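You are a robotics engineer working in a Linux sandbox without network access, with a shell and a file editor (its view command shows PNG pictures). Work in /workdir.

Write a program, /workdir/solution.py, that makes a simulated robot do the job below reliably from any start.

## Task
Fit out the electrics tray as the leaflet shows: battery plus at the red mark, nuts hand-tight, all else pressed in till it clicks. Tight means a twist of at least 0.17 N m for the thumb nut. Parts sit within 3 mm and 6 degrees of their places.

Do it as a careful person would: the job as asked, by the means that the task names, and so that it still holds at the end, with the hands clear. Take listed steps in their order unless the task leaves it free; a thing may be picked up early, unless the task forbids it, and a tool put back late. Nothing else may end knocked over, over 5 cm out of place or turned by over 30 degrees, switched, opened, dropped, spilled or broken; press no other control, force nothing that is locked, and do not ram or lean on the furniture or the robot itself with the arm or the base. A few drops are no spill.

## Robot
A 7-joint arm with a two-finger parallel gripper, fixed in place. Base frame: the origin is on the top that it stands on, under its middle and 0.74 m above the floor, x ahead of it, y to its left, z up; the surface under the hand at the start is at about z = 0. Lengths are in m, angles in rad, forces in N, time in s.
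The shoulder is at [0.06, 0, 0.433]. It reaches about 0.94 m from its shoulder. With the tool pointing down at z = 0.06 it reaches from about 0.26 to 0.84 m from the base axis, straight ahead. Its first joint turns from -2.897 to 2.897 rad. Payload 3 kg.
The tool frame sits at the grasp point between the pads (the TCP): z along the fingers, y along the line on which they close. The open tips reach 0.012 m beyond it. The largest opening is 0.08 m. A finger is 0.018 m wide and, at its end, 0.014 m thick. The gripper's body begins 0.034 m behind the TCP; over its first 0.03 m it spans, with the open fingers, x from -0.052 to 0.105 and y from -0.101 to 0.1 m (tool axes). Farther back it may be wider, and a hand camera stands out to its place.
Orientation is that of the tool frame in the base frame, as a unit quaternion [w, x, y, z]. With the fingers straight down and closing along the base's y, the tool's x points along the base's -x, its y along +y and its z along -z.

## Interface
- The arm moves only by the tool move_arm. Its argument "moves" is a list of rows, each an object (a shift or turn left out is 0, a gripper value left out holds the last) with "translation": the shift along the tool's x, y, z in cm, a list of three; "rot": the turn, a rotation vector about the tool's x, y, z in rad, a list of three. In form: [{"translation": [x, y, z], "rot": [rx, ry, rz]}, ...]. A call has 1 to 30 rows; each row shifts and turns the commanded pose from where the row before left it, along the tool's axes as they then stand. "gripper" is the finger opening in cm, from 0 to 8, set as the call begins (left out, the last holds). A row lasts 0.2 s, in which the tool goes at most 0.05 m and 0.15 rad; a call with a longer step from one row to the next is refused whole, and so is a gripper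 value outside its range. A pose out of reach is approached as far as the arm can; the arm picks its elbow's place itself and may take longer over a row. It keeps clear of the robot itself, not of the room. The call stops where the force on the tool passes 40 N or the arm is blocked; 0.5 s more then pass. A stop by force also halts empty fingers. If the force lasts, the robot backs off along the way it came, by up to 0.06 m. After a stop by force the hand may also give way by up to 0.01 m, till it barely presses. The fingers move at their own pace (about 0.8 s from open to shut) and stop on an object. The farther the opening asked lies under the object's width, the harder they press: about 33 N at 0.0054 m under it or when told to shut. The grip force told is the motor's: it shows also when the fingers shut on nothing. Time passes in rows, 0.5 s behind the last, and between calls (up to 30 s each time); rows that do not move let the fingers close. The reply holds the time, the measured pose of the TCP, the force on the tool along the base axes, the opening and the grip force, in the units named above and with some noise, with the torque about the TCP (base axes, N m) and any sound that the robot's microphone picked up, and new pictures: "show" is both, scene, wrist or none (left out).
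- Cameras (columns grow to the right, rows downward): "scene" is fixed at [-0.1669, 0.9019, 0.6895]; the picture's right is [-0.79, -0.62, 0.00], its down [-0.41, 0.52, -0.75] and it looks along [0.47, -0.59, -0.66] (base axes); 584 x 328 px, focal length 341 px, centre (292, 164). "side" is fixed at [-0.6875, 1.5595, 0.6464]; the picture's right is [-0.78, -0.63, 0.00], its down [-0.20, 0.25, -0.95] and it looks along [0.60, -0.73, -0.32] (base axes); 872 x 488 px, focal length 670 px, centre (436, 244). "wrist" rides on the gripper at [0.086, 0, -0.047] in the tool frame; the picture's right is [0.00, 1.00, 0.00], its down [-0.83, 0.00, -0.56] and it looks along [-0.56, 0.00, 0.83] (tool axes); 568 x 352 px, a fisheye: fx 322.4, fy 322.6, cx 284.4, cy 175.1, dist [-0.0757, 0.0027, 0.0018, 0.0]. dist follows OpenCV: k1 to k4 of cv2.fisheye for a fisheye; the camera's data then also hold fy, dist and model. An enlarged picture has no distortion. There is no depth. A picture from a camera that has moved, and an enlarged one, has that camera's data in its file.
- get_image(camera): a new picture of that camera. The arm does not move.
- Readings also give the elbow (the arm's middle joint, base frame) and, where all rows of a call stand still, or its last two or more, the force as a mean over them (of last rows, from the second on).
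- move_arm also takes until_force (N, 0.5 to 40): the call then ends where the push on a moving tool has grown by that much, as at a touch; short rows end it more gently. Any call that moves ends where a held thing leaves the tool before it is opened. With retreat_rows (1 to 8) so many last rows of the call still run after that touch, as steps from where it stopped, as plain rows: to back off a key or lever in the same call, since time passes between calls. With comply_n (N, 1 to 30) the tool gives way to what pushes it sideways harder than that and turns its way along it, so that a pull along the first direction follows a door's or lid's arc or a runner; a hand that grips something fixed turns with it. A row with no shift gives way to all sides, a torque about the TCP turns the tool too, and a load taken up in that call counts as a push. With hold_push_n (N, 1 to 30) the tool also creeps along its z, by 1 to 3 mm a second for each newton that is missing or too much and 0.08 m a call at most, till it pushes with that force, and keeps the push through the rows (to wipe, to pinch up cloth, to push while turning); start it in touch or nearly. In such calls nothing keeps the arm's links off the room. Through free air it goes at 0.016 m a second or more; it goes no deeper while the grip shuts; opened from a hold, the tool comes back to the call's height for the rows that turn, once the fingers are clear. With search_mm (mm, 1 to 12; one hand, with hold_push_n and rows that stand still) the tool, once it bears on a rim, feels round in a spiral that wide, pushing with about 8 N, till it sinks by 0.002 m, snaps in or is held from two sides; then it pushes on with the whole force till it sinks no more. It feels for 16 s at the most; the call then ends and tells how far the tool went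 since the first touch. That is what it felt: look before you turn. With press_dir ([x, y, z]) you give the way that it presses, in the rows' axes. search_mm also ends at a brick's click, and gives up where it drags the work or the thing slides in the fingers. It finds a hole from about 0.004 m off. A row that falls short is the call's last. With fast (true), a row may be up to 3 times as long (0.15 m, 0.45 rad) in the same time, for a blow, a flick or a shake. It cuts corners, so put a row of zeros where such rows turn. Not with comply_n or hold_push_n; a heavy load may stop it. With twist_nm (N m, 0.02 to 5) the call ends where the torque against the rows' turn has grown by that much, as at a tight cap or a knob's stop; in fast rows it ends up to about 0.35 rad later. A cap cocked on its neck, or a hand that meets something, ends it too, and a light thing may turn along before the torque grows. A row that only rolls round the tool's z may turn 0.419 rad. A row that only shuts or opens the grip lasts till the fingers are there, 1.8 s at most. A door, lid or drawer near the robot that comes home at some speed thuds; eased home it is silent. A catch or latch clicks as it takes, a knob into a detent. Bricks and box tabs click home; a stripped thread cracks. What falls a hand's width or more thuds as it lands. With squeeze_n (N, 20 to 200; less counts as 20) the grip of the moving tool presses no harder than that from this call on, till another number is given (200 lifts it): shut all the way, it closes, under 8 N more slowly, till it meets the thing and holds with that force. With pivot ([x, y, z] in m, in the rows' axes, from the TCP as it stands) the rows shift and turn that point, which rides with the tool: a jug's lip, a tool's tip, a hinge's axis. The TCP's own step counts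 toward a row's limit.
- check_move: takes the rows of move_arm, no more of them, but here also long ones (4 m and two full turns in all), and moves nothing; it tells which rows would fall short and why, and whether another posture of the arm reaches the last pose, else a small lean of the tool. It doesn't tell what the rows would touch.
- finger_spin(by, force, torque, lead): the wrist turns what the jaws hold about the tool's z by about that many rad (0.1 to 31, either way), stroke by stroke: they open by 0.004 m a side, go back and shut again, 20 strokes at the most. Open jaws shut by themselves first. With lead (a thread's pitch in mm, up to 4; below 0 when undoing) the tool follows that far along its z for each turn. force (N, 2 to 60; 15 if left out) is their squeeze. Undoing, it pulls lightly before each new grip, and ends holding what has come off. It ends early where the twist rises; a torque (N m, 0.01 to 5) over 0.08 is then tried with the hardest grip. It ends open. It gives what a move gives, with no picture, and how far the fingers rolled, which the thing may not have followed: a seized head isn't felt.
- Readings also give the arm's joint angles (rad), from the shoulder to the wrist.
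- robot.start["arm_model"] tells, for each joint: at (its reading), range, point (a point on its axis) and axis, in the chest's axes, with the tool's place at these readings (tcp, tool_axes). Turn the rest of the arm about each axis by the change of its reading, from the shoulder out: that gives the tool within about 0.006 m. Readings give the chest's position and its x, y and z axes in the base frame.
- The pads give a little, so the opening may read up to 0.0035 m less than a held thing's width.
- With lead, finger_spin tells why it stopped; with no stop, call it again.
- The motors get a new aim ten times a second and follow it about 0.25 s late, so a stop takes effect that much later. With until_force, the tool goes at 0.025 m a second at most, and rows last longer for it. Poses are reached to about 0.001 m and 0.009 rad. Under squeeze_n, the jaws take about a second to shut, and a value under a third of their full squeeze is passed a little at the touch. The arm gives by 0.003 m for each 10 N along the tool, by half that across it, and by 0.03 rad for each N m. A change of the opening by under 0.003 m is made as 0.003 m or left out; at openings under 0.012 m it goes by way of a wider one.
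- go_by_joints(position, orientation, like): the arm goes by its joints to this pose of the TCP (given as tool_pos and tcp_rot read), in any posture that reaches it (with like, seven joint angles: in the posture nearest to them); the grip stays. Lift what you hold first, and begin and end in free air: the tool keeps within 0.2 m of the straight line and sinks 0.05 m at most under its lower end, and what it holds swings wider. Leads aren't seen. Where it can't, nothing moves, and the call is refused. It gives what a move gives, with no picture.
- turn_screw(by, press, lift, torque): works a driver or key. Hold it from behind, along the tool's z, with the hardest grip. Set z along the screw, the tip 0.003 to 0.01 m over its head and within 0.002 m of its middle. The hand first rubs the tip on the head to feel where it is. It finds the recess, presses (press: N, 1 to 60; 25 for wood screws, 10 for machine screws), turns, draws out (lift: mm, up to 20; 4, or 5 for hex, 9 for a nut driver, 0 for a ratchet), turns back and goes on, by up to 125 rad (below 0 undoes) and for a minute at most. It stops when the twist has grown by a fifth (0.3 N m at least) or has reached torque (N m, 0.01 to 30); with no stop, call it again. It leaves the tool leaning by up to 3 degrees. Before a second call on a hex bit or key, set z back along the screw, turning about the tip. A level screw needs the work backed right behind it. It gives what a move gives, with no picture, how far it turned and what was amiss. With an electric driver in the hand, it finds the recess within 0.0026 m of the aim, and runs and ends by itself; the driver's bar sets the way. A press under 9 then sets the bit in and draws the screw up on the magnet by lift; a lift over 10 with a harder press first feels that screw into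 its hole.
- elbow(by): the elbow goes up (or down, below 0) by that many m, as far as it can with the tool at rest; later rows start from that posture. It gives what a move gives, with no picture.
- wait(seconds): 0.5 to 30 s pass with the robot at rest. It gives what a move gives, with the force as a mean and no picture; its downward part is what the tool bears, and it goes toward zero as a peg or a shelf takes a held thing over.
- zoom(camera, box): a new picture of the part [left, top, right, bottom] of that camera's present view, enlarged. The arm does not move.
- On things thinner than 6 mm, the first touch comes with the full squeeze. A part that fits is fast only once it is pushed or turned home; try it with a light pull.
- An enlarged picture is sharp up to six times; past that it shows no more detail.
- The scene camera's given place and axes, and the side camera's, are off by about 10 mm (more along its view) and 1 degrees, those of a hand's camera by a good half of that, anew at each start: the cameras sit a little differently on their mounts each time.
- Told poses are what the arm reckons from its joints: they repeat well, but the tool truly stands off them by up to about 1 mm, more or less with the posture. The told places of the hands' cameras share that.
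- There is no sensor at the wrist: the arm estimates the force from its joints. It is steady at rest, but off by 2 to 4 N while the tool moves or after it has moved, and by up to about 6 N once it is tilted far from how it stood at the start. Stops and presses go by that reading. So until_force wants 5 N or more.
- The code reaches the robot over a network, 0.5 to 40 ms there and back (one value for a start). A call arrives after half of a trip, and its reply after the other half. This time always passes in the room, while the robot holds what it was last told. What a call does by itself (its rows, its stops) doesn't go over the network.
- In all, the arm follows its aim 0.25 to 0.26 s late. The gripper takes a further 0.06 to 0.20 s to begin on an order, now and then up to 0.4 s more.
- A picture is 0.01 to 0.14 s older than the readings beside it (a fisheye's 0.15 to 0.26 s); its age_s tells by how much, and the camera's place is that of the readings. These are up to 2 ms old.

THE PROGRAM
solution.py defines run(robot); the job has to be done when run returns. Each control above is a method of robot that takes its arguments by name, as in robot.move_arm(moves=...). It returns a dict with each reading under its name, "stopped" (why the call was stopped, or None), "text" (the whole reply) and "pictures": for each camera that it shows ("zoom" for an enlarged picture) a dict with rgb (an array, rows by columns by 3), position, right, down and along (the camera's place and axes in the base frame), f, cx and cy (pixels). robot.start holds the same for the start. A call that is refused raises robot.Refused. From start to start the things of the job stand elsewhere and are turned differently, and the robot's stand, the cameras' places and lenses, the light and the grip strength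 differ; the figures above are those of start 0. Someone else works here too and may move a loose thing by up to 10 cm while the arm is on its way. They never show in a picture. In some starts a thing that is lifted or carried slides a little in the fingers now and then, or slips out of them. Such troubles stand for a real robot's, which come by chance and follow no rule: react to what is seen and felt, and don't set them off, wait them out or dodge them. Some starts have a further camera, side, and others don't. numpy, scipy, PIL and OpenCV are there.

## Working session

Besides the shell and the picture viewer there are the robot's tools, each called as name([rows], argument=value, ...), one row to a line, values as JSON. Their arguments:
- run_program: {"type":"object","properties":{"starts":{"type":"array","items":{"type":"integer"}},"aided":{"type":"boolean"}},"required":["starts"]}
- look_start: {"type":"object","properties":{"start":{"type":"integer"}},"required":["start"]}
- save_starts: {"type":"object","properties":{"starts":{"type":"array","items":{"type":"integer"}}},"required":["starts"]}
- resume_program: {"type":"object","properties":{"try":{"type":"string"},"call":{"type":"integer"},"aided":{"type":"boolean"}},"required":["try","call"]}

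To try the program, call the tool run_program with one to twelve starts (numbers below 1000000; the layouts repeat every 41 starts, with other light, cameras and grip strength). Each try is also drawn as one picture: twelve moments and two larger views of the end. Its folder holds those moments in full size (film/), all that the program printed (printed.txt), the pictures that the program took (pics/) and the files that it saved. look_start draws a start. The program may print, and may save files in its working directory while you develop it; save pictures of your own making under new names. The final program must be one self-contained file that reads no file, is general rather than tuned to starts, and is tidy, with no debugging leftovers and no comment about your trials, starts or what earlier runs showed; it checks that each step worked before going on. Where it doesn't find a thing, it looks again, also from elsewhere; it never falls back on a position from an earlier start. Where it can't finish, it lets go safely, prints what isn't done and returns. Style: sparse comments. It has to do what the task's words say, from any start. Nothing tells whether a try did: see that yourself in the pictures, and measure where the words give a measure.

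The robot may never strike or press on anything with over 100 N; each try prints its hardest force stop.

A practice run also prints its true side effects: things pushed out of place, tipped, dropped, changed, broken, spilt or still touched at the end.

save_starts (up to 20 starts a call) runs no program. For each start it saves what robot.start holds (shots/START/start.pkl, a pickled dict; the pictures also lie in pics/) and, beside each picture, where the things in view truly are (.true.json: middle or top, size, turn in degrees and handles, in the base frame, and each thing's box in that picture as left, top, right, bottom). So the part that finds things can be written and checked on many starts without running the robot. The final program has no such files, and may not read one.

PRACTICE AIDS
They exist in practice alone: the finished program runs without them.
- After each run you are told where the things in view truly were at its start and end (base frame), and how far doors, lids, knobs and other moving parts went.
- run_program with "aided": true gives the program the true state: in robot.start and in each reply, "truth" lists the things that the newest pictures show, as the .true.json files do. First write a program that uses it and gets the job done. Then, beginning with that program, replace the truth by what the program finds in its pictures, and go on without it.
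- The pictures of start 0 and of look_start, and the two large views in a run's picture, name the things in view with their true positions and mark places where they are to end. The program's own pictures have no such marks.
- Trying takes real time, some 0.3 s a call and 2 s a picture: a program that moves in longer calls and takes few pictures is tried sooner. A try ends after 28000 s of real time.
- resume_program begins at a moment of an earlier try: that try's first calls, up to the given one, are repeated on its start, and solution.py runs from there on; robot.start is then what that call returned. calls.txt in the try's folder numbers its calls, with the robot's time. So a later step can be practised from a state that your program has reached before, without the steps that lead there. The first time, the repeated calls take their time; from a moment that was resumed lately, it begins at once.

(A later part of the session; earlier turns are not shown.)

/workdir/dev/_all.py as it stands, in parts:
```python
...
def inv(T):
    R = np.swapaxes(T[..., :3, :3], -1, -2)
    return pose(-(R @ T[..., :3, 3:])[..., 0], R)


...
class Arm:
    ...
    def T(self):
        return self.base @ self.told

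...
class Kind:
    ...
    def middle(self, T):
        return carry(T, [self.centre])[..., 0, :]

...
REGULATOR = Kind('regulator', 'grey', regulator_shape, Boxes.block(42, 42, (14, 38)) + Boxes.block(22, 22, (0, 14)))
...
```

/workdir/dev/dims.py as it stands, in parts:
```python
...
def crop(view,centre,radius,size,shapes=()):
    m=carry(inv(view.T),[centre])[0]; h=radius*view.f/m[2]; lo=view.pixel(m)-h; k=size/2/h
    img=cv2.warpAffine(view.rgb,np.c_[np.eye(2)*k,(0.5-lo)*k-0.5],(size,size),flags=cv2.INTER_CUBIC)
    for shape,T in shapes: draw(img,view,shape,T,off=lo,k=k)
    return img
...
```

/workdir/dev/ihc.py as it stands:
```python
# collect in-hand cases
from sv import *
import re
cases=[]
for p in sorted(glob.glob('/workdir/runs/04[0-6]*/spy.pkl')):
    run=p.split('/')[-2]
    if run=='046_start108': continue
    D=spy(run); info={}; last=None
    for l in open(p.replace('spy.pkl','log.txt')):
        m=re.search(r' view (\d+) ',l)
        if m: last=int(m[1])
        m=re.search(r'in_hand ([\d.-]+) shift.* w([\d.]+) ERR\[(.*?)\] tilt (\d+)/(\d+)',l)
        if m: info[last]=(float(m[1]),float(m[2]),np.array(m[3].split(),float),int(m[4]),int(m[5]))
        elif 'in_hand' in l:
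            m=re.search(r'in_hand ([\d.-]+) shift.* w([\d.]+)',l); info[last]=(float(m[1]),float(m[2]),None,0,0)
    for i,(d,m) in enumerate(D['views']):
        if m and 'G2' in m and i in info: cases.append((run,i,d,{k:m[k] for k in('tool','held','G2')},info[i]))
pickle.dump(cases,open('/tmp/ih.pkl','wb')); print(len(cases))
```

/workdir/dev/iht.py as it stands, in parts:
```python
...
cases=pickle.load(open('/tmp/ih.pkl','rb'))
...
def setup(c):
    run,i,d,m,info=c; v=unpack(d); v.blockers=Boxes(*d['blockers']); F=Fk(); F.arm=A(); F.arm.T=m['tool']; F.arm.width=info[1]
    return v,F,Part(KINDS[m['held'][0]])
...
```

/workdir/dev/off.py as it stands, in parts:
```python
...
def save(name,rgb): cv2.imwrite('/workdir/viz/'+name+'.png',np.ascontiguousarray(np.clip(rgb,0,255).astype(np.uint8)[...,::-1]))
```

```bash
cd /workdir/dev; export OMP_NUM_THREADS=1 OPENBLAS_NUM_THREADS=1; OV=1 SZ=700 COLS=2 python3 sv.py 047_start136 95 ; cp ../viz/a.png ../viz/b.png;  OV=0 SZ=700 COLS=1 python3 sv.py 047_start136 95; python3 -c "
import cv2,numpy as np
a=cv2.imread('../viz/a.png');b=cv2.imread('../viz/b.png');cv2.imwrite('../viz/a.png',np.hstack([a,b[:,:700]]))"; cat ../src/30_seeing.py | sed -n 60,399p
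```

```text
        self.add(np.linspace(a, b, count), t=along, n1=normal, n2=normal, out=np.cross(along, normal),
                 kind=self.MARK, toned=False, weight=2 * weight / count, fillet=0)
        return self

    def circle(self, r, z, x, y, n1, n2, kind, toned, weight=1.0):
        a = around(max(12, int(2 * PI * r / self.step)))
        radial = np.c_[np.cos(a), np.sin(a), 0 * a]
        n1, n2 = (radial * n[0] + UP * n[1] for n in (n1, n2))
        self.add(radial * r + (x, y, z), t=np.cross(UP, radial), n1=n1, n2=n2,
                 out=radial if kind == self.FLAT else unit(n1 + n2), kind=kind, toned=toned,
                 weight=weight * 2 * PI * r / len(a), fillet=0)

    def ring(self, d, z, x=0, y=0, facing=1, toned=False, weight=1.0):
        self.circle(d / 2, z, x, y, (0, facing), (0, facing), self.FLAT, toned, weight)
        return self

    def turned(self, profile, x=0, y=0, toned=True):
        """A solid of revolution; the profile lists (diameter, z) from the foot up."""
        rz = np.array(profile, float) / (2, 1)
        normals = [(0, -1)] + [unit(np.array([v[1], -v[0]])) for v in np.diff(rz, axis=0)] + [(0, 1)]
        for i, (r, z) in enumerate(rz):
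            self.circle(r, z, x, y, normals[i], normals[i + 1], self.CREASE, toned)
        for (r, z0), (r1, z1) in zip(rz, rz[1:]):
            if r == r1:
                self.solids += Boxes.drum(1.84 * r, (z0, z1), x, y)
                for a in around(32):
                    n, n1, n2 = rot(2, a + np.array([0, -PI / 32, PI / 32]))[:, :, 0]
                    self.edge(n * r + (x, y, z0), n * r + (x, y, z1), n1, n2, n, self.SMOOTH, toned)
                radial = rot(2, around(10))[:, :, 0]
                for z in self.spaced(z1 - z0) + (z0 + z1) / 2:
                    self.face(radial * r + (x, y, z), radial, 2 * PI * r * (z1 - z0) / len(self.spaced(z1 - z0)), toned)
        for (r, z), facing in ((rz[0], -UP), (rz[-1], UP)):
            self.face(rot(2, around(6))[:, :, 0] * 0.7 * r + (x, y, z), facing, PI * r * r, toned)
        return self

    def seen_from(self, eye):
        """Which samples show from the eye (or from each of several), and which lie on the outline."""
        sight = eye[..., None, :] - self.p
        a, b = (sight * self.n1).sum(-1) > 0, (sight * self.n2).sum(-1) > 0
        shown = np.where(self.kind == self.SMOOTH, a != b, a | b)
        index = np.nonzero(shown)
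        eyes = np.broadcast_to(eye[..., None, :], sight.shape)[index]
        shown[index] = ~self.solids.hide(self.p[index[-1]], eyes)
        return shown, (a != b) | (self.kind == self.FLAT)


def sample(image, uv):
    uv = uv.astype(np.float32)
    flat = uv.reshape(len(uv), -1, 2)
    return cv2.remap(image, flat, None, cv2.INTER_LINEAR, borderMode=cv2.BORDER_REPLICATE).reshape(
        uv.shape[:-1] + image.shape[2:])


class View:
    """Enlarged wrist pictures from one place, joined into one pinhole picture."""

    def __init__(self, pictures, told, opening):
        first = pictures[0]
        self.told, self.opening = told, opening
        axes = Rotation.from_matrix(np.transpose([first['right'], first['down'], first['along']])).as_matrix()
        self.mount = pose(np.array(first['position']) * 1000, axes)
        self.f = min(p['f'] for p in pictures)
        frames = np.array([(np.array([[0, 0], p['rgb'].shape[1::-1]]) - (p['cx'], p['cy'])) / p['f']
                           for p in pictures]) * self.f
        corner = frames[:, 0].min(0)
        size = tuple(int(v) for v in np.round(frames[:, 1].max(0) - corner))
        self.c = -corner - 0.5
        total, weight = np.zeros(size[::-1] + (3,), np.float32), np.zeros(size[::-1], np.float32)
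        for p, frame in zip(pictures, frames):
            k = self.f / p['f']
            M = np.c_[np.eye(2) * k, frame[0] - corner + 0.5 * k - 0.5]
            ramps = [np.minimum(np.arange(n) + 1, n - np.arange(n)) for n in p['rgb'].shape[:2]]
            w = cv2.warpAffine(np.outer(*ramps).astype(np.float32), M, size)
            total += cv2.warpAffine(p['rgb'], M, size, borderMode=cv2.BORDER_REPLICATE) * w[..., None]
            weight += w
        self.valid = (weight > 0).astype(np.uint8)
        self.rgb = (total / np.maximum(weight, 1e-6)[..., None] + 0.5).astype(np.uint8)
        self.T, self.middle = self.mount, None
        self.blockers = Boxes()
        self.gains = np.ones(3, np.float32)

    @property
    def eye(self):
        return self.T[:3, 3]

    def pixel(self, points):
        """Pixels of points that are given in the camera's frame."""
        return points[..., :2] / np.maximum(points[..., 2:], 1) * self.f + self.c

    def project(self, points):
        return self.pixel(carry(inv(self.T), points))

    def holds(self, uv):
        size = np.array(self.valid.shape[::-1])
        i = np.clip(uv, 0, size - 1).astype(int)
        return ((uv > 2) & (uv < size - 3)).all(-1) & (self.valid[i[..., 1], i[..., 0]] > 0)

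    def on_level(self, uv, z):
        rays = np.c_[(np.reshape(uv, (-1, 2)) - self.c) / self.f, np.ones(np.size(uv) // 2)] @ self.T[:3, :3].T
        return self.eye + rays * ((z - self.eye[2]) / rays[:, 2])[:, None]

    def plan(self, xs, ys, z):
        """The picture laid flat on the level z, and where it is valid."""
        X, Y = np.meshgrid(xs, ys)
        uv = self.project(np.stack([X, Y, np.broadcast_to(z, X.shape)], -1))
        return sample(self.rgb, uv), self.holds(uv)


HUES = {'red': [(1, 0.55, -0.24)],
        'orange': [(1.6, -0.15, -0.55), (-1, -0.55, 0.3)],
        'yellow': [(-1.5, -1, -0.3), (1, 0, 0.15), (-3, 0, 0.55)],
        'brass': [(-0.6, -1.3, -0.5), (-2, 0, 0.75), (2, 0, 0)],
        'green': [(-0.8, -0.5, -0.25), (-1, 0, -0.08), (0, -1, 0.25)],
        'blue': [(-0.6, 0.7, -0.22)]}
WHEEL = {'red': -0.14, 'orange': -1.08, 'yellow': -1.42, 'green': -2.39, 'blue': 2.19}


def tone(rgb, colour):
    """Above zero where a white-balanced picture has the colour."""
    if colour == 'bright':
        return np.log(rgb.max(-1) + 14)
    level = np.log(rgb + (16 if colour in HUES else 4))
    u, v = level[..., 0] - level[..., 1], level[..., 2] - level[..., 1]
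    if colour in HUES:
        return np.clip(np.min([a * u + b * v + c for a, b, c in HUES[colour]], 0), -0.35, 0.6)
    grey = np.maximum(1.6 * (0.14 - np.hypot(u, v)), -0.45)
    return grey if colour == 'grey' else np.maximum(grey, 0.6 * np.minimum(3.5 - level[..., 0], 0.5))


def belief(tones):
    return np.clip(0.5 + tones * 5, 0, 1)


class Patch:
    """The piece of a view round one thing, at a fixed number of mm to a pixel."""
    BINS, FINE = 8, 2048

    def __init__(self, view, centre, radius, colour, grain=0.3, blockers=Boxes(), accent='grey'):
        self.view = view
        self.blockers = view.blockers + blockers
        middle = carry(inv(view.T), [centre])[0]
        scale = middle[2] / view.f / grain
        scale = scale if scale < 0.9 else 1.0
        half = radius * view.f * norm(middle) / middle[2] ** 2
        size = view.rgb.shape[1::-1]
        lo = np.clip(view.pixel(middle) - half, 0, np.subtract(size, 40)).astype(int)
        hi = np.maximum(np.clip(view.pixel(middle) + half, 0, size).astype(int), lo + 40)
        rgb = view.rgb[lo[1]:hi[1], lo[0]:hi[0]] * view.gains
        rgb = cv2.GaussianBlur(cv2.resize(rgb, None, fx=scale, fy=scale, interpolation=cv2.INTER_AREA), (0, 0), 0.7)
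        self.f, self.c = view.f * scale, (view.c + 0.5 - lo) * scale - 0.5
        self.grain = middle[2] / self.f
        tones = tone(rgb, colour)
        self.image = np.dstack([(v * self.FINE).astype(np.int16) for v in (np.log(rgb + 14), tones)])
        self.beliefs = np.dstack([(belief(v) * 255).astype(np.uint8) for v in (tone(rgb, accent), tones)])
        self.maps = {}

    def pixel(self, points):
        return points[..., :2] / np.maximum(points[..., 2:], 1) * self.f + self.c

    def outline(self, shape, M, index, rim):
        """Camera-frame points, outward picture normals and weights of samples; M takes the shape to the camera."""
        R = np.swapaxes(M[..., :3, :3], -1, -2)
        p, t, out = shape.p[index] @ R + M[..., None, :3, 3], shape.t[index] @ R, shape.out[index] @ R
        across = np.cross(t, unit(p))
        n = unit(across) * np.where((across * out).sum(-1) < 0, -1, 1)[..., None]
        lit = 0.35 + 0.65 * np.maximum(out @ self.view.T[2, :3], 0)
        weight = np.where(shape.kind[index] == shape.FACE, abs((out * unit(p)).sum(-1)) * lit,
                          norm(across) * np.where(rim & (shape.toned[index] > 0), 1, 0.5))
        p = p + np.where(rim[..., None], n, out) * shape.fillet[index][:, None]
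        return p, unit(n[..., :2]), weight * shape.weight[index]

    def showing(self, shape, M, faces):
        shown, rim = shape.seen_from(inv(M)[:3, 3])
        index = np.nonzero(shown & ((shape.kind == shape.FACE) == faces))[0]
        p, n, weight = self.outline(shape, M, index, rim[index])
        uv = self.pixel(p)
        keep = ((uv > 1) & (uv < np.array(self.image.shape[1::-1]) - 2)).all(-1) & self.view.holds(self.view.pixel(p))
        if len(self.blockers.h) and len(p):
            keep &= ~self.blockers.hide(carry(self.view.T, p), self.view.eye, 0.4)
        return index[keep], p[keep], n[keep], weight[keep], rim[index][keep]

    def marks(self, shape, M, reach):
        """For each edge sample that shows, the nearest good edge along its normal."""
        index, p, n, weight, rim = self.showing(shape, M, False)
        if len(index) < 2:
            return None
        span = max(1, int(round(reach / self.grain)))
        s = np.arange(-span - 2, span + 3)
        line = self.pixel(p)[:, None] + n[:, None] * s[:, None]
        along = n[:, None, ::-1] * (1, -1)
        profile = np.mean([sample(self.image, line + along * k) for k in (-1.5, 0, 1.5)], 0) / self.FINE
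        slope = (profile[:, 2:] - profile[:, :-2]) / 2
        plain, toned = norm(slope[..., :3]), -slope[..., 3]
        signed = (rim & (shape.toned[index] > 0))[:, None]
        strength = np.where(signed, np.maximum(0.4 * plain + toned, 0), plain)
        left, mid, right = strength[:, :-2], strength[:, 1:-1], strength[:, 2:]
        quality = mid ** 2 / (mid ** 2 + 0.03 ** 2) * ((mid >= left) & (mid >= right))
        best = (quality * np.sqrt(mid / mid.max(1, keepdims=True).clip(1e-6))
                * np.exp(-0.7 * (s[2:-2] / span) ** 2)).argmax(1)
        a, b, c, quality = (v[np.arange(len(p)), best] for v in (left, mid, right, quality))
        offset = s[2:-2][best] + np.clip(0.5 * (c - a) / np.maximum(2 * b - a - c, 1e-6), -0.5, 0.5)
        return dict(p=carry(inv(M), p), n=n, at=(self.pixel(p) * n).sum(1) + offset, mm=p[:, 2] / self.f,
                    offset=offset, quality=quality, weight=weight, firm=shape.kind[index] != shape.MARK)

    def edges(self, r):
        """Maps of edges by direction, spread over r pixels: plain ones, and ones where the tone falls."""
        gx, gy = (cv2.Sobel(self.image, cv2.CV_32F, *d, scale=0.125 / self.FINE) for d in ((1, 0), (0, 1)))
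        disc = cv2.getStructuringElement(cv2.MORPH_ELLIPSE, (2 * r + 1, 2 * r + 1))

        def layer(e, energy, faint):
            m = (e / (energy + 1e-6)) ** 4 * e / (e + faint ** 2)
            m = cv2.GaussianBlur(cv2.dilate(cv2.GaussianBlur(m, (0, 0), 0.8), disc), (0, 0), 0.6 * r)
            return (m * 250 + 0.5).astype(np.uint8)

        ways = rot(2, around(2 * self.BINS))[:, :2, 0].astype(np.float32)
        xx, xy, yy = ((a[..., :3] * b[..., :3]).sum(2) for a, b in ((gx, gx), (gx, gy), (gy, gy)))
        plain = [layer(c * c * xx + 2 * c * s * xy + s * s * yy, xx + yy, 0.04) for c, s in ways[:self.BINS]]
        gx, gy = gx[..., 3].copy(), gy[..., 3].copy()
        return plain, [layer(np.maximum(-c * gx - s * gy, 0) ** 2, gx ** 2 + gy ** 2, 0.06) for c, s in ways]

    def evidence(self, slack):
        """Maps, in hundredths, for plain edges, for the outline and for colours; slack is the leeway in mm."""
        if slack not in self.maps:
            r = max(1, int(round(slack / self.grain * 0.6)))
            plain, toned = self.edges(r)
            dull, busy = (np.mean(maps, 0, np.float32) for maps in (plain, toned))
            layers = itertools.chain(
                (0.4 * (m - 0.5 * dull) - 15 for m in plain * 2),
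                (0.2 * (m - 0.5 * dull) + 0.32 * (t - 0.5 * busy) - 20 for m, t in zip(plain * 2, toned)),
                (m * (80 / 255) - 35 for m in cv2.GaussianBlur(self.beliefs, (0, 0), 0.6 * r).transpose(2, 0, 1)))
            uv = np.indices(dull.shape, np.float32)[::-1].transpose(1, 2, 0)
            valid = self.view.holds((uv - self.c) * self.view.f / self.f + self.view.c)
            valid[[0, -1]] = valid[:, [0, -1]] = False
            self.maps = {slack: np.array([np.rint(m * valid).astype(np.int8) for m in layers])}
        return self.maps[slack]

    def sweep(self, shape, poses, shifts, slack):
        """The evidence for every pose at every shift."""
        if len(poses) > 120:
            return np.concatenate([self.sweep(shape, half, shifts, slack) for half in np.array_split(poses, 2)])
        maps = self.evidence(slack)
        _, rows, columns = maps.shape
        M = inv(self.view.T) @ poses
        shown, rim = shape.seen_from(inv(M)[:, :3, 3])
        p, n, weight = self.outline(shape, M, slice(None), rim)
        toned = shape.toned > 0
        layer = np.round(np.arctan2(n[..., 1], n[..., 0]) * self.BINS / PI).astype(int) % (2 * self.BINS)
        layer = np.where(shape.kind == shape.FACE, 4 * self.BINS + toned, layer + 2 * self.BINS * (rim & toned))
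        owner = np.nonzero(shown)[0]
        x, y, z = np.ascontiguousarray(p[shown].T, np.float32)
        layer, weight = (layer[shown] * rows * columns).astype(np.int32), weight[shown] / 100
        scores = np.zeros((len(poses), len(shifts)), np.float32)
        for j, (dx, dy, dz) in enumerate((shifts @ self.view.T[:3, :3]).astype(np.float32)):
            k = np.float32(self.f) / np.maximum(z + dz, 1)
            u = np.clip((x + dx) * k + np.float32(self.c[0] + 0.5), 0, columns - 1).astype(np.int32)
            v = np.clip((y + dy) * k + np.float32(self.c[1] + 0.5), 0, rows - 1).astype(np.int32)
            scores[:, j] = np.bincount(owner, maps.take(layer + v * columns + u) * weight, len(poses))
        return scores


def align(shape, patches, place, spread, reaches, x=None):
    """Adjusts the numbers x, each expected within its spread, till the shape's edges meet the pictures'.

    place(x) gives the shape's pose in each patch's camera frame."""
    spread = np.array(spread, float)
    x = np.zeros(len(spread)) if x is None else np.array(x, float)
    for reach in reaches:
        found = [(i, patch, patch.marks(shape, M, reach)) for i, (patch, M) in enumerate(zip(patches, place(x)))]
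        found = [item for item in found if item[2]]
        if not found:
            break

        def misses(x):
            M = place(x)
            return np.concatenate([((patch.pixel(carry(M[i], m['p'])) * m['n']).sum(1) - m['at']) * m['mm']
                                   for i, patch, m in found])

        trust = np.concatenate([m['quality'] * m['weight'] * m['firm'] for _, _, m in found]) / 8
        r = misses(x)
        J = np.transpose([(misses(x + d) - r) * 1e3 for d in np.diag(spread * 1e-3)])
        step = np.zeros(len(x))
        for sigma in np.maximum(reach * np.array([1, 0.5, 0.35, 0.25]), 0.12):
            w = trust / sigma ** 2 / (1 + ((r + J @ step) / sigma) ** 2) ** 1.5
            step = np.linalg.solve(J.T * w @ J + np.eye(len(x)), -(J.T * w @ r) - x / spread)
        x = x + step * spread
    return x


def fit(shape, patches, T, spread, reaches, centre=np.zeros(3)):
    cameras = inv(np.array([patch.view.T for patch in patches]))
    return moved(T, align(shape, patches, lambda x: cameras @ moved(T, x, centre), spread, reaches), centre)


def support(shape, patches, T):
    """How much of the shape the pictures confirm at this pose, and how much of it should show."""
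    good = due = 0.0
    for patch in patches:
        M = inv(patch.view.T) @ T
        m = patch.marks(shape, M, 0.9)
        if m:
            good += (m['weight'] * m['quality'] / (1 + (m['offset'] * m['mm'] / 0.6) ** 4)).sum()
            due += m['weight'].sum()
        index, p, _, weight, _ = patch.showing(shape, M, True)
        if len(index):
            beliefs = sample(patch.beliefs, patch.pixel(p)[:, None])[:, 0] / 255
            good += weight @ np.where(shape.toned[index], beliefs[:, 1], beliefs[:, 0])
            due += weight.sum()
    return good, due


def off_colour(shape, patches, T, colour):
    """Whether the faces that show are clearly nearer to another colour of the wheel."""
    levels = []
    for patch in patches:
        index, p = patch.showing(shape, inv(patch.view.T) @ T, True)[:2]
        if len(index):
            levels += list(sample(patch.image, patch.pixel(p)[:, None])[shape.toned[index] > 0, 0] / patch.FINE)
    if len(levels) < 5:
        return False
    hue = np.median(np.array(levels) @ (1, -1, 0, 0)) + 1j * np.median(np.array(levels) @ (0, -1, 1, 0))
    off = {name: abs(np.angle(hue * np.exp(-1j * angle))) for name, angle in WHEEL.items()}
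    return abs(hue) > 0.3 and off[colour] > min(off.values()) + 0.12


def snugness(shape, patch, T, tolerance):
    """How much of the shape's edges lies within the tolerance of the picture's, and how much should show."""
    m = patch.marks(shape, inv(patch.view.T) @ T, 2 * tolerance)
    if not m:
        return 0.0, 0.0
    return (m['weight'] * m['quality'] / (1 + (m['offset'] * m['mm'] / tolerance) ** 2)).sum(), m['weight'].sum()


def grid(*axes):
    return np.array(list(itertools.product(*axes)), float)


def steps(reach, step):
    return np.arange(-round(reach / step), round(reach / step) + 1) * step
```

View /workdir/viz/a.png

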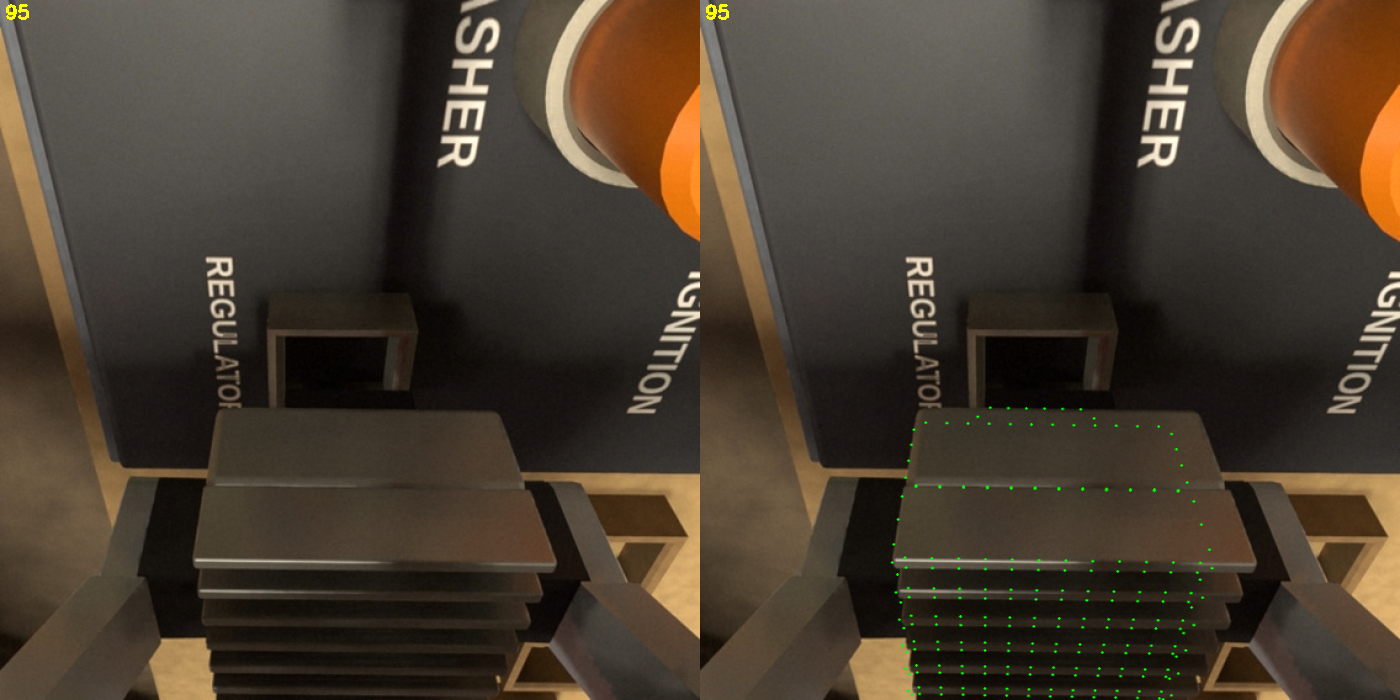

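```bash
cd /workdir/dev; export OMP_NUM_THREADS=1 OPENBLAS_NUM_THREADS=1; sed -i 's/04\[0-6\]/04[0-9]/' ihc.py; python3 ihc.py; cat > t80.py <<'E'
from iht import *
for n,c in enumerate(cases):
    if c[3]['held'][0]=='regulator':
        G=c[3]['G2']; H=inv(G)
        print(n,c[0],c[1],c[4],'mid',REGULATOR.middle(H).round(1),'x',H[:3,0].round(2),'z',H[:3,2].round(2))
E
python3 t80.py | cut -c1-200; sed -n 1,60p ../src/30_seeing.py; cat dims.py | head -50
```

```text
1756
33 040_start41 105 (0.59, 41.7, array([ 1.1, -6.3, -4.7]), 1, 1) mid [-3.1 -0.1  4.3] x [ 0.01  1.   -0.  ] z [-0.03 -0.   -1.  ]
34 040_start41 106 (0.61, 41.7, array([ 0.8, -6.5, -4.4]), 0, 2) mid [-3.1 -0.   4.4] x [ 0.01  1.   -0.01] z [-0.05 -0.01 -1.  ]
35 040_start41 109 (0.76, 41.7, array([ 0.6, -0.2,  1.1]), 0, 0) mid [ 6.1 -0.5  2.1] x [ 0.  1. -0.] z [ 0. -0. -1.]
92 040_start46 106 (0.85, 41.6, array([ 0. , -0.2,  1. ]), 1, 0) mid [-0.5 -0.8  1.7] x [ 0.01  1.   -0.  ] z [ 0.02 -0.   -1.  ]
130 040_start47 131 (0.81, 41.7, array([ 0.3, -0.1,  0.3]), 1, 0) mid [5.5 0.3 4.7] x [-0.  1.  0.] z [ 0.02  0.   -1.  ]
138 040_start50 15 (0.84, 41.8, array([-0.7, -1.5, -0.4]), 1, 1) mid [-0.7  1.1  3.9] x [ 0.  1. -0.] z [-0.11 -0.   -0.99]
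164 040_start50 122 (0.82, 41.8, array([ 1.5, -0.9, -0.8]), 0, 0) mid [-1.8  0.2  4.3] x [-1.   -0.   -0.01] z [ 0.01  0.01 -1.  ]
165 040_start50 123 (0.82, 41.8, array([ 1.4, -1.6, -0.9]), 0, 0) mid [-1.7  0.4  4.5] x [-1.   -0.01 -0.  ] z [ 0.    0.01 -1.  ]
166 040_start50 124 (0.84, 41.8, array([ 1.9, -0.7, -1.3]), 0, 1) mid [-1.9  1.1  4.5] x [-1.   -0.01 -0.01] z [ 0.01  0.01 -1.  ]
218 040_start52 168 (0.81, 41.9, array([-0.1,  0.6,  1.7]), 0, 1) mid [0.2 0.5 3.4] x [ 0.   -1.    0.01] z [-0.   -0.01 -1.  ]
263 040_start53 154 (0.69, 41.8, array([-2.3,  0.2, -2.1]), 1, 0) mid [0.4 0.2 3.8] x [-1.   -0.    0.02] z [-0.02  0.   -1.  ]
421 040_start73 89 (0.75, 41.8, array([-0.2,  0.4,  0.5]), 0, 0) mid [-0.3  0.4  3.4] x [-1. -0.  0.] z [-0. -0. -1.]
445 040_start77 75 (0.69, 41.7, array([-1.9, -0.9,  1. ]), 0, 2) mid [ 7.   0.4 19.4] x [ 0.   -1.    0.01] z [ 0.68 -0.   -0.73]
458 040_start77 118 (0.65, 41.7, array([-1.7,  0.8,  0.3]), 1, 0) mid [-0.   0.1  2.1] x [ 0.   -1.   -0.01] z [ 0.02  0.01 -1.  ]
514 044_start118 34 (0.83, 41.8, array([-1. ,  0.3,  0.8]), 1, 0) mid [-0.3 -0.6  1.5] x [ 0. -1. -0.] z [ 0.02  0.   -1.  ]
533 044_start118 98 (0.84, 41.8, array([-0. , -0.6,  0.7]), 0, 0) mid [ 0.3 -0.9  3.8] x [-0. -1. -0.] z [ 0.01  0.   -1.  ]
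584 044_start43 377 (0.7, 41.8, array([-2.5, -0.4, -0.9]), 2, 0) mid [ 0.4 -0.4  2.7] x [-0. -1.  0.] z [-0.04 -0.   -1.  ]
596 044_start49 70 (0.68, 41.8, array([-0.1, -1.7,  2.3]), 1, 0) mid [-7.9 -0.4  1.7] x [1.   0.   0.03] z [ 0.03  0.   -1.  ]
694 044_start67 104 (0.62, 41.9, array([-5.1,  0.5, 13.8]), 10, 5) mid [-1.3 -0.1  3.7] x [ 0.98 -0.01  0.18] z [ 0.18  0.01 -0.98]
695 044_start67 105 (0.72, 41.9, array([-7.2,  1.3, 13.9]), 0, 15) mid [-1.5  0.   3.6] x [ 0.98 -0.01  0.18] z [ 0.18  0.01 -0.98]
696 044_start67 106 (0.64, 41.9, array([-11.5,   1.2,  12.5]), 1, 21) mid [-4.4  0.   3.4] x [ 0.99 -0.01  0.16] z [ 0.16  0.01 -0.99]
697 044_start67 107 (0.64, 41.9, array([-11.7,   1.4,  11.9]), 0, 20) mid [-4.7  0.   2.8] x [ 0.99 -0.01  0.16] z [ 0.16  0.01 -0.99]
698 044_start67 108 (0.63, 41.9, array([-12.6,   1.6,  12. ]), 0, 21) mid [-4.7 -0.1  2.7] x [ 0.99 -0.01  0.14] z [ 0.14  0.01 -0.99]
699 044_start67 109 (0.63, 41.9, array([-11.6,   1.2,  12.1]), 0, 20) mid [-4.7 -0.4  2.7] x [ 0.99 -0.01  0.14] z [ 0.14  0.01 -0.99]
700 044_start67 110 (0.55, 41.9, array([13.1, -0.2, 11.8]), 0, 18) mid [-8.8 -0.4  2.2] x [ 0.99 -0.    0.15] z [ 0.15  0.   -0.99]
701 044_start67 111 (0.56, 41.9, array([12.4,  0.2, 12. ]), 0, 18) mid [-8.9 -0.4  2.2] x [0.99 0.   0.14] z [ 0.14  0.   -0.99]
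702 044_start67 112 (0.65, 41.9, array([ 5.6,  0.1, 13.5]), 3, 9) mid [-3.4 -0.2  0.7] x [0.98 0.   0.21] z [ 0.21  0.   -0.98]
703 044_start67 113 (0.74, 41.9, array([ 6.6,  0.8, 13.6]), 0, 14) mid [-3.4 -0.1  0.6] x [0.98 0.01 0.22] z [ 0.22  0.   -0.98]
704 044_start67 114 (0.7, 41.9, array([ 6.6,  0.2, 13.5]), 0, 13) mid [-3.4  0.1  0.6] x [0.98 0.01 0.22] z [ 0.22 -0.   -0.98]
705 044_start67 115 (0.73, 41.9, array([ 7.2,  1.3, 13.4]), 0, 14) mid [-3.3  0.3  0.6] x [0.98 0.01 0.22] z [ 0.22 -0.   -0.98]
706 044_start67 116 (0.72, 41.9, array([-5.9,  1.3, 13.1]), 1, 13) mid [-0.4  0.1  0.6] x [0.98 0.01 0.2 ] z [ 0.2   0.01 -0.98]
707 044_start67 117 (0.76, 41.9, array([-6. ,  0.8, 13.7]), 0, 12) mid [-0.5  0.1  0.5] x [0.98 0.01 0.2 ] z [ 0.2   0.01 -0.98]
708 044_start67 118 (0.76, 41.9, array([-6.2,  1.5, 13.8]), 0, 13) mid [-0.8 -0.   0.1] x [0.98 0.01 0.2 ] z [ 0.2   0.01 -0.98]
709 044_start67 119 (0.78, 41.9, array([-6.4,  1. , 13.7]), 0, 13) mid [-0.9 -0.  -0. ] x [0.98 0.01 0.2 ] z [ 0.2   0.01 -0.98]
710 044_start67 120 (0.75, 41.9, array([-6.3,  1.7, 13.9]), 0, 14) mid [-0.9 -0.1  0. ] x [0.98 0.01 0.2 ] z [ 0.2   0.01 -0.98]
711 044_start67 121 (0.68, 41.9, array([-6.6,  1.7, 13.9]), 0, 14) mid [-1.3 -0.1 -0.6] x [0.98 0.01 0.2 ] z [ 0.2   0.01 -0.98]
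712 044_start67 122 (0.64, 41.9, array([-8.7,  1.2, 12.7]), 0, 16) mid [-1.4 -0.2 -0.9] x [0.98 0.01 0.18] z [ 0.18  0.01 -0.98]
713 044_start67 126 (0.91, 41.9, array([-0.1,  0.2,  0.6]), 0, 0) mid [-0.8 -0.8  3.2] x [ 0.   -1.    0.01] z [ 0.01 -0.01 -1.  ]
888 044_start81 123 (0.82, 41.9, array([-0.3,  0.1,  0.2]), 1, 0) mid [-0.4 -0.2  3.3] x [ 0. -1. -0.] z [-0.02  0.   -1.  ]
926 044_start86 91 (0.78, 41.8, array([ 2. ,  0.5, -0.3]), 0, 0) mid [-0.3 -0.7  0.3] x [-0.  1.  0.] z [-0.13  0.   -0.99]
942 044_start86 158 (0.78, 42.0, array([0.6, 1.4, 0.2]), 1, 0) mid [ 0.1 -0.8  3.9] x [ 1.   -0.   -0.03] z [-0.03  0.   -1.  ]
1151 046_start122 80 (1.51, 41.7, array([ 0.4, -0.5,  0.3]), 1, 0) mid [0.7 0.7 2.7] x [-0. -1.  0.] z [ 0.03 -0.   -1.  ]
1190 046_start145 106 (1.49, 41.9, array([ 0.2, -1.3,  0.6]), 1, 0) mid [-0.8  1.   3.1] x [-1.   -0.   -0.02] z [ 0.02  0.   -1.  ]
1237 046_start84 121 (1.42, 41.8, array([-0.4, -1.4,  0.6]), 1, 0) mid [-0.5 -0.6  3.1] x [-1.   -0.01 -0.03] z [ 0.03 -0.   -1.  ]
1272 046_start87 97 (0.85, 41.3, array([-0.4, -5.7,  7.6]), 4, 2) mid [-0.4  0.5  8.2] x [-0.    1.    0.01] z [ 0.07  0.01 -1.  ]
1273 046_start87 98 (1.04, 41.3, array([-0.9, -5.1,  8.4]), 0, 2) mid [-0.9  0.7  7.7] x [-0.01  1.    0.01] z [ 0.08  0.01 -1.  ]
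1274 046_start87 99 (1.03, 41.3, array([-0.7, -5.2,  8.6]), 0, 3) mid [-0.7  0.4  7.9] x [-0.01  1.    0.01] z [ 0.08  0.02 -1.  ]
1275 046_start87 100 (1.03, 41.3, array([-0.6, -5.2,  8.6]), 0, 2) mid [-0.7  0.3  7.7] x [-0.01  1.    0.02] z [ 0.08  0.02 -1.  ]
1276 046_start87 101 (1.03, 41.3, array([-0.6, -5.3,  7.9]), 0, 2) mid [-0.7  0.5  7.5] x [-0.01  1.    0.01] z [ 0.08  0.02 -1.  ]
1277 046_start87 102 (1.06, 41.3, array([-0.6, -5.6,  8.3]), 0, 2) mid [-0.7  0.3  7.5] x [-0.01  1.    0.02] z [ 0.08  0.02 -1.  ]
1278 046_start87 103 (1.02, 41.3, array([-0.8, -5. ,  7.8]), 0, 2) mid [-0.7  0.4  7.4] x [-0.01  1.    0.02] z [ 0.09  0.02 -1.  ]
1279 046_start87 104 (1.05, 41.3, array([-0.7, -5.3,  8.3]), 0, 2) mid [-0.5  0.5  7.3] x [-0.01  1.    0.02] z [ 0.09  0.02 -1.  ]
1280 046_start87 105 (1.05, 41.3, array([-0.4,  4.4,  7.6]), 0, 1) mid [ 0.9 -0.6  8.3] x [-0.01  1.    0.02] z [ 0.09  0.02 -1.  ]
1281 046_start87 106 (1.05, 41.3, array([1.3, 4.2, 7. ]), 0, 2) mid [1.2 1.4 8.3] x [-0.01  1.    0.02] z [ 0.1   0.02 -0.99]
1282 046_start87 107 (1.08, 41.3, array([1.9, 4.5, 7.1]), 0, 2) mid [1.4 1.8 8.3] x [-0.01  1.    0.03] z [ 0.1   0.03 -0.99]
1283 046_start87 108 (1.08, 41.3, array([2. , 4.9, 7.4]), 0, 1) mid [1.3 1.9 8.1] x [-0.02  1.    0.03] z [ 0.11  0.03 -0.99]
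1284 046_start87 111 (1.42, 41.7, array([ 0.6, -0.3,  1.3]), 0, 1) mid [-7.3  0.2  1.8] x [-0.01  1.    0.  ] z [-0.  0. -1.]
1316 046_start90 96 (1.56, 41.6, array([ 0.1, -0.1,  0.2]), 1, 0) mid [0.6 0.4 3.8] x [ 0.01 -1.    0.  ] z [ 0.03 -0.   -1.  ]
1353 046_start94 106 (1.7, 41.8, array([-0.3,  0.5,  0.3]), 1, 0) mid [-1.1 -0.   3.4] x [-0.   -1.    0.01] z [ 0.02 -0.01 -1.  ]
1399 046_start98 101 (1.54, 41.8, array([-0.6, -0.2,  0.9]), 1, 0) mid [0.7 1.2 2.1] x [ 0. -1.  0.] z [ 0.03 -0.   -1.  ]
1466 047_start126 153 (1.6, 41.8, array([0.7, 0.3, 0.3]), 1, 0) mid [2.9 0.6 3.5] x [ 0.  1. -0.] z [ 0.02 -0.   -1.  ]
1506 047_start127 132 (1.53, 41.7, array([ 0. , -4.2,  0.1]), 0, 0) mid [-2.4  1.9  3.1] x [1.   0.   0.01] z [ 0.01 -0.   -1.  ]
1507 047_start127 133 (1.53, 41.7, array([-0.2, -4.6, -0.3]), 0, 1) mid [-1.7  0.8  2.5] x [ 1.   -0.01  0.02] z [ 0.02 -0.01 -1.  ]
1540 047_start130 87 (1.53, 41.8, array([ 0.6, -1.7, -0.5]), 0, 0) mid [-0.9  0.3  3.4] x [-1.   -0.01 -0.02] z [ 0.02  0.   -1.  ]
1541 047_start130 88 (1.6, 41.8, array([ 0.2, -1. , -0.1]), 0, 0) mid [-1.7  0.5  1.7] x [-1.    0.   -0.04] z [ 0.04 -0.   -1.  ]
1542 047_start130 89 (1.04, 41.8, array([-0.9, -1.6, -4.7]), 11, 0) mid [-2.1  0.4  3.7] x [-0.99 -0.    0.16] z [-0.16 -0.   -0.99]
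1543 047_start130 90 (1.24, 41.8, array([ 0.9, -1.3, -5.5]), 1, 11) mid [-3.2  0.5  4.1] x [-0.99 -0.01  0.14] z [-0.14  0.   -0.99]
1544 047_start130 91 (1.37, 41.8, array([ 8. , -3.4, -8.3]), 13, 32) mid [-12.9  -1.2   5.1] x [-0.93 -0.01  0.37] z [-0.37  0.01 -0.93]
1545 047_start130 92 (1.59, 41.8, array([ 8.8, -1.3, -6.9]), 0, 46) mid [-12.2   0.3   5. ] x [-0.93 -0.01  0.37] z [-0.37  0.   -0.93]
1546 047_start130 93 (1.42, 41.8, array([-2.2, -0.6, -4.7]), 2, 48) mid [-2.6  1.2 -1.6] x [-0.94 -0.01  0.33] z [-0.33  0.01 -0.94]
1547 047_start130 94 (1.5, 41.8, array([-3.2, -1. , -4.8]), 0, 46) mid [-2.4  0.6 -1.9] x [-0.94 -0.01  0.34] z [-0.34  0.01 -0.94]
1548 047_start130 95 (1.59, 41.8, array([-0.4, -1.4, -5.4]), 0, 46) mid [-2.8 -0.4 -1.2] x [-0.94 -0.    0.33] z [-0.33  0.01 -0.94]
1549 047_start130 96 (1.38, 41.8, array([17.1, -2.7, -5.9]), 0, 43) mid [13.3 -0.  -7.5] x [-0.94 -0.02  0.33] z [-0.33  0.   -0.94]
1550 047_start130 97 (1.32, 41.8, array([38. , -4. , -4.2]), 7, 20) mid [ 28.    2.  -17.9] x [-0.9  -0.03  0.44] z [-0.44  0.   -0.9 ]
1551 047_start130 98 (1.23, 41.8, array([38.3, -0.4, -2.3]), 8, 27) mid [ 27.5  -1.7 -24.8] x [-0.95 -0.02  0.3 ] z [-0.3   0.   -0.95]
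1552 047_start130 99 (0.64, 41.8, array([-36.9,  -3.2, -15.4]), 21, 35) mid [ 30.4  -1.1 -16.5] x [-0.97 -0.02  0.23] z [-0.23 -0.   -0.97]
1553 047_start130 100 (0.73, 41.8, array([-36.1,  -0.1,   3.4]), 21, 35) mid [ 18.1   1.3 -31.7] x [-0.98 -0.03  0.22] z [-0.22 -0.   -0.98]
1554 047_start130 105 (1.36, 41.8, array([-14.3,   0.8,   2.2]), 3, 37) mid [ 1.7 -2.7 -1.3] x [-0.68 -0.01 -0.74] z [ 0.74 -0.   -0.68]
1555 047_start130 109 (1.5, 41.8, array([ 0.7, -1.6, -0.4]), 1, 1) mid [-14.9   0.1   9.2] x [-1.   -0.   -0.02] z [ 0.02 -0.01 -1.  ]
1588 047_start132 120 (1.56, 41.8, array([ 1.1, -0.4,  0.1]), 0, 0) mid [-1.4  0.5  2.6] x [ 1.   -0.    0.03] z [ 0.03 -0.01 -1.  ]
1632 047_start133 119 (1.45, 41.9, array([ 1. , -0.5, -0.6]), 1, 0) mid [ 0.4 -0.9  3.6] x [1.   0.01 0.03] z [ 0.03  0.01 -1.  ]
1667 047_start134 108 (1.49, 41.8, array([ 0.6, -0.2,  0.6]), 0, 0) mid [-0.3 -0.1  0.4] x [-0.  1.  0.] z [-0.14  0.   -0.99]
1668 047_start134 109 (1.5, 41.8, array([ 0.7, -0.5, -0. ]), 0, 0) mid [-0.8 -0.3 -0.4] x [-0.  1.  0.] z [-0.15  0.   -0.99]
1710 047_start136 93 (1.39, 41.9, array([-0.7, -1.3,  0.4]), 1, 2) mid [8.  0.1 9.1] x [ 0.01 -1.   -0.01] z [ 0.8   0.01 -0.59]
1711 047_start136 95 (1.27, 41.9, array([ 8.9, -2.4, -3.7]), 3, 0) mid [-7.2 -2.3  5.8] x [ 1.   -0.    0.06] z [ 0.06 -0.   -1.  ]
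1712 047_start136 96 (1.5, 41.9, array([ 8.1, -2.6, -4.2]), 0, 3) mid [-6.8 -1.8  5.5] x [ 1.   -0.01  0.07] z [ 0.07 -0.   -1.  ]
1713 047_start136 97 (1.52, 41.9, array([ 7.7, -1.9, -4. ]), 0, 3) mid [-6.8 -2.1  5.3] x [ 1.   -0.01  0.07] z [ 0.07 -0.01 -1.  ]
1714 047_start136 98 (1.49, 41.9, array([ 7.4, -2.4, -3.9]), 0, 3) mid [-6.3 -2.   5.5] x [ 1.   -0.01  0.07] z [ 0.07 -0.01 -1.  ]
1715 047_start136 99 (1.49, 41.9, array([ 7.6, -2.6, -3.6]), 0, 3) mid [-6.2 -1.9  5.3] x [ 1.   -0.01  0.07] z [ 0.07 -0.01 -1.  ]
1716 047_start136 100 (1.48, 41.9, array([ 8.1, -2.2, -3.2]), 0, 3) mid [-6.2 -2.1  5.1] x [ 1.   -0.01  0.07] z [ 0.07 -0.01 -1.  ]
1717 047_start136 101 (1.49, 41.9, array([ 8.3, -2.3, -3.2]), 0, 3) mid [-6.2 -2.   5.4] x [ 1.   -0.02  0.07] z [ 0.07 -0.01 -1.  ]
1718 047_start136 102 (1.48, 41.9, array([ 8.1, -2.5, -4.2]), 0, 3) mid [-6.4 -1.8  5.1] x [ 1.   -0.02  0.07] z [ 0.07 -0.02 -1.  ]
1748 047_start138 94 (1.51, 41.9, array([ 1.3, -1. , -0.4]), 0, 0) mid [ 0.6 -0.   3.9] x [-1.    0.01 -0.  ] z [ 0.   -0.01 -1.  ]
# ---------------------------------------------------------------- seeing

class Shape:
    """Sample points on the edges and faces of boxes and turned solids.

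    Toned samples have the thing's own colour, the others its accent. A face counts as an edge of area / girth.
    Marks, such as lettering, tell poses apart but are too fine to fit a pose to."""
    CREASE, SMOOTH, FLAT, MARK, FACE = range(5)

    def __init__(self, step, girth=0):
        self.step, self.girth = step, girth
        self.solids = Boxes()
        self.p, self.t, self.n1, self.n2, self.out = (np.zeros((0, 3)) for _ in range(5))
        self.kind, self.toned, self.weight, self.fillet = (np.zeros(0) for _ in range(4))

    def add(self, p, **columns):
        self.p = np.r_[self.p, p]
        for name, value in columns.items():
            old = getattr(self, name)
            setattr(self, name, np.r_[old, np.broadcast_to(value, (len(p),) + old.shape[1:])])

    def edge(self, a, b, n1, n2, out, kind, toned, weight=1.0, fillet=0.0):
        length = norm(b - a)
        n = max(1, int(round(length / self.step)))
        self.add(a + np.outer((np.arange(n) + 0.5) / n, b - a), t=unit(b - a), n1=n1, n2=n2, out=out,
                 kind=kind, toned=toned, weight=weight * length / n, fillet=fillet)

    def face(self, points, normals, area, toned):
        if self.girth:
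            self.add(points, t=UP, n1=normals, n2=normals, out=normals, kind=self.FACE, toned=toned,
                     weight=area / self.girth / len(points), fillet=0)

    def spaced(self, length):
        n = max(1, int(length / self.step / 1.3))
        return ((np.arange(n) + 0.5) / n - 0.5) * length

    def box(self, w, d, z, x=0, y=0, toned=True, weight=1.0, fillet=0.0, faces=True):
        box = Boxes.block(w, d, z, x, y)
        c, h = box.T[0, :3, 3], box.h[0] - fillet
        for k, s1, s2 in itertools.product(range(3), (-1, 1), (-1, 1)):
            n1, n2 = s1 * EYE[(k + 1) % 3], s2 * EYE[(k + 2) % 3]
            if h[k] > 0.8:
                middle, half = c + (n1 + n2) * h, EYE[k] * h
                self.edge(middle - half, middle + half, n1, n2, unit(n1 + n2), self.CREASE, toned, weight, fillet)
        for k, side in itertools.product(range(3), (-1, 1)):
            a, b = 2 * box.h[0, [(k + 1) % 3, (k + 2) % 3]]
            if faces and min(a, b) > 3:
                points = np.roll(grid([side * box.h[0, k]], self.spaced(a), self.spaced(b)), k, 1)
                self.face(c + points, side * EYE[k], a * b * weight, toned)
        self.solids += Boxes(box.T, box.h - 1.1 * fillet)
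        return self

    def patch(self, w, h, centre, across=EYE[0], normal=UP, toned=True):
        u, v, c = np.array(across, float), np.cross(normal, across), np.array(centre, float)
        for out, far, side in ((u, w, v * h), (-u, w, v * h), (v, h, u * w), (-v, h, u * w)):
            self.edge(c + (out * far - side) / 2, c + (out * far + side) / 2, normal, normal, out, self.FLAT, toned)
        return self

    def strokes(self, a, b, along, normal, count, weight):
        self.add(np.linspace(a, b, count), t=along, n1=normal, n2=normal, out=np.cross(along, normal),
from mock import *
np.set_printoptions(precision=2,suppress=True,linewidth=170)
def draw(img,view,shape,T,colour=(0,255,0),off=(0,0),k=1):
    M=inv(view.T)@T; shown,rim=shape.seen_from(inv(M)[:3,3]); idx=np.nonzero(shown)[0]
    idx=idx[shape.kind[idx]!=4]; pa=Patch.__new__(Patch); pa.view=view; p,n,_=pa.outline(shape,M,idx,rim[idx])
    for u in (view.pixel(p)-off+0.5)*k-0.5:
        if abs(u).max()<1e4: cv2.circle(img,(int(round(u[0]*16)),int(round(u[1]*16))),12,colour,-1,cv2.LINE_AA,4)
def crop(view,centre,radius,size,shapes=()):
    m=carry(inv(view.T),[centre])[0]; h=radius*view.f/m[2]; lo=view.pixel(m)-h; k=size/2/h
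    img=cv2.warpAffine(view.rgb,np.c_[np.eye(2)*k,(0.5-lo)*k-0.5],(size,size),flags=cv2.INTER_CUBIC)
    for shape,T in shapes: draw(img,view,shape,T,off=lo,k=k)
    return img
def fit_dims(build,x,items,spread=1.5,reaches=(2,1.5,1,0.7),refit=None):
    """items: list of [patches,T]"""
    x=np.array(x,float); n=len(x)
    for reach in reaches:
        shape=build(x); D=[]
        for j in range(n):
            y=x.copy(); y[j]+=1e-4; s2=build(y)
            if len(s2.p)!=len(shape.p): y[j]-=2e-4; s2=build(y); D.append((s2.p-shape.p)/-1e-4)
            else: D.append((s2.p-shape.p)/1e-4)
        D=np.array(D); A=np.eye(n)/spread**2; b=np.zeros(n)
        for it in items:
            if refit is not None: it[1]=refit(shape,it[0],it[1],reach)
            patches,T=it[:2]; Js=[];rs=[];ws=[]
            for pa in patches:
                M=inv(pa.view.T)@T; m=pa.marks(shape,M,reach)
                if not m: continue
                f=lambda p,M=M:((pa.pixel(carry(M,p))*m['n']).sum(1)-m['at'])*m['mm']
                r=f(m['p']); J=[(f(m['p']+D[j][m['index']]*1e-3)-r)*1e3 for j in range(n)]
                if refit is not None: J+=[(f(m['p'],inv(pa.view.T)@moved(T,np.r_[d,0,0,0,0][:6]*1e-3 if k<2 else np.r_[0,0,0,0,0,1e-4],np.zeros(3)))-r)*1e3 for k,d in enumerate(np.eye(3)[:,:2])]
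                Js.append(np.transpose(J)); rs.append(r); ws.append(m['quality']*m['weight']/(1+(r/(0.35*reach))**2)**1.5)
            if not Js: continue
            J,r,w=np.vstack(Js),np.concatenate(rs),np.concatenate(ws); H=J.T*w@J; g=J.T*w@r
            if refit is not None:
                K=H[:n,n:]@np.linalg.inv(H[n:,n:]+1e-3*np.eye(3)); g=g[:n]-K@g[n:]; H=H[:n,:n]-K@H[n:,:n]
            A+=H; b+=g
        x-=np.linalg.solve(A,b)*1.3
    return x
def runs():
    R={}
    for p in sorted(glob.glob('/workdir/runs/*/data.pkl')):
        if int(p.split('/')[-2][:3])>=28: R[int(p.split('start')[1].split('/')[0])]=p[:-9]
    return R
def recal(D,start,shape,true_yaw=True):
    views=[v for v,t in zip(D['views'],D['tags']) if t!='find']
    base=D['base']; corr=D['corr']; zero=np.zeros(3)
    mounts=base@np.array([v.mount for v in views])
    for v in views: v.T=base@v.mount@corr; v.blockers=fingers(v.opening,v.opening).at(base@v.told)
    board=lambda x:pose((x[6],x[7],0),rot(2,x[8]))
```

```bash
cd /workdir/dev; export OMP_NUM_THREADS=1 OPENBLAS_NUM_THREADS=1; cat > t81.py <<'E'
from iht import *
ims=[]
for n in (1748,1353,1710,1555):
    c=cases[n]; v,F,p=setup(c); T=F.arm.T@inv(c[3]['G2'])
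    img=crop(v,REGULATOR.middle(T),36,760,[(REGULATOR.shape,T)])
    img=(255*(img/255.)**0.65).astype(np.uint8); ims.append(img)
save('a',np.vstack([np.hstack(ims[:2]),np.hstack(ims[2:])]))
E
python3 t81.py
```

```text
(no output)
```

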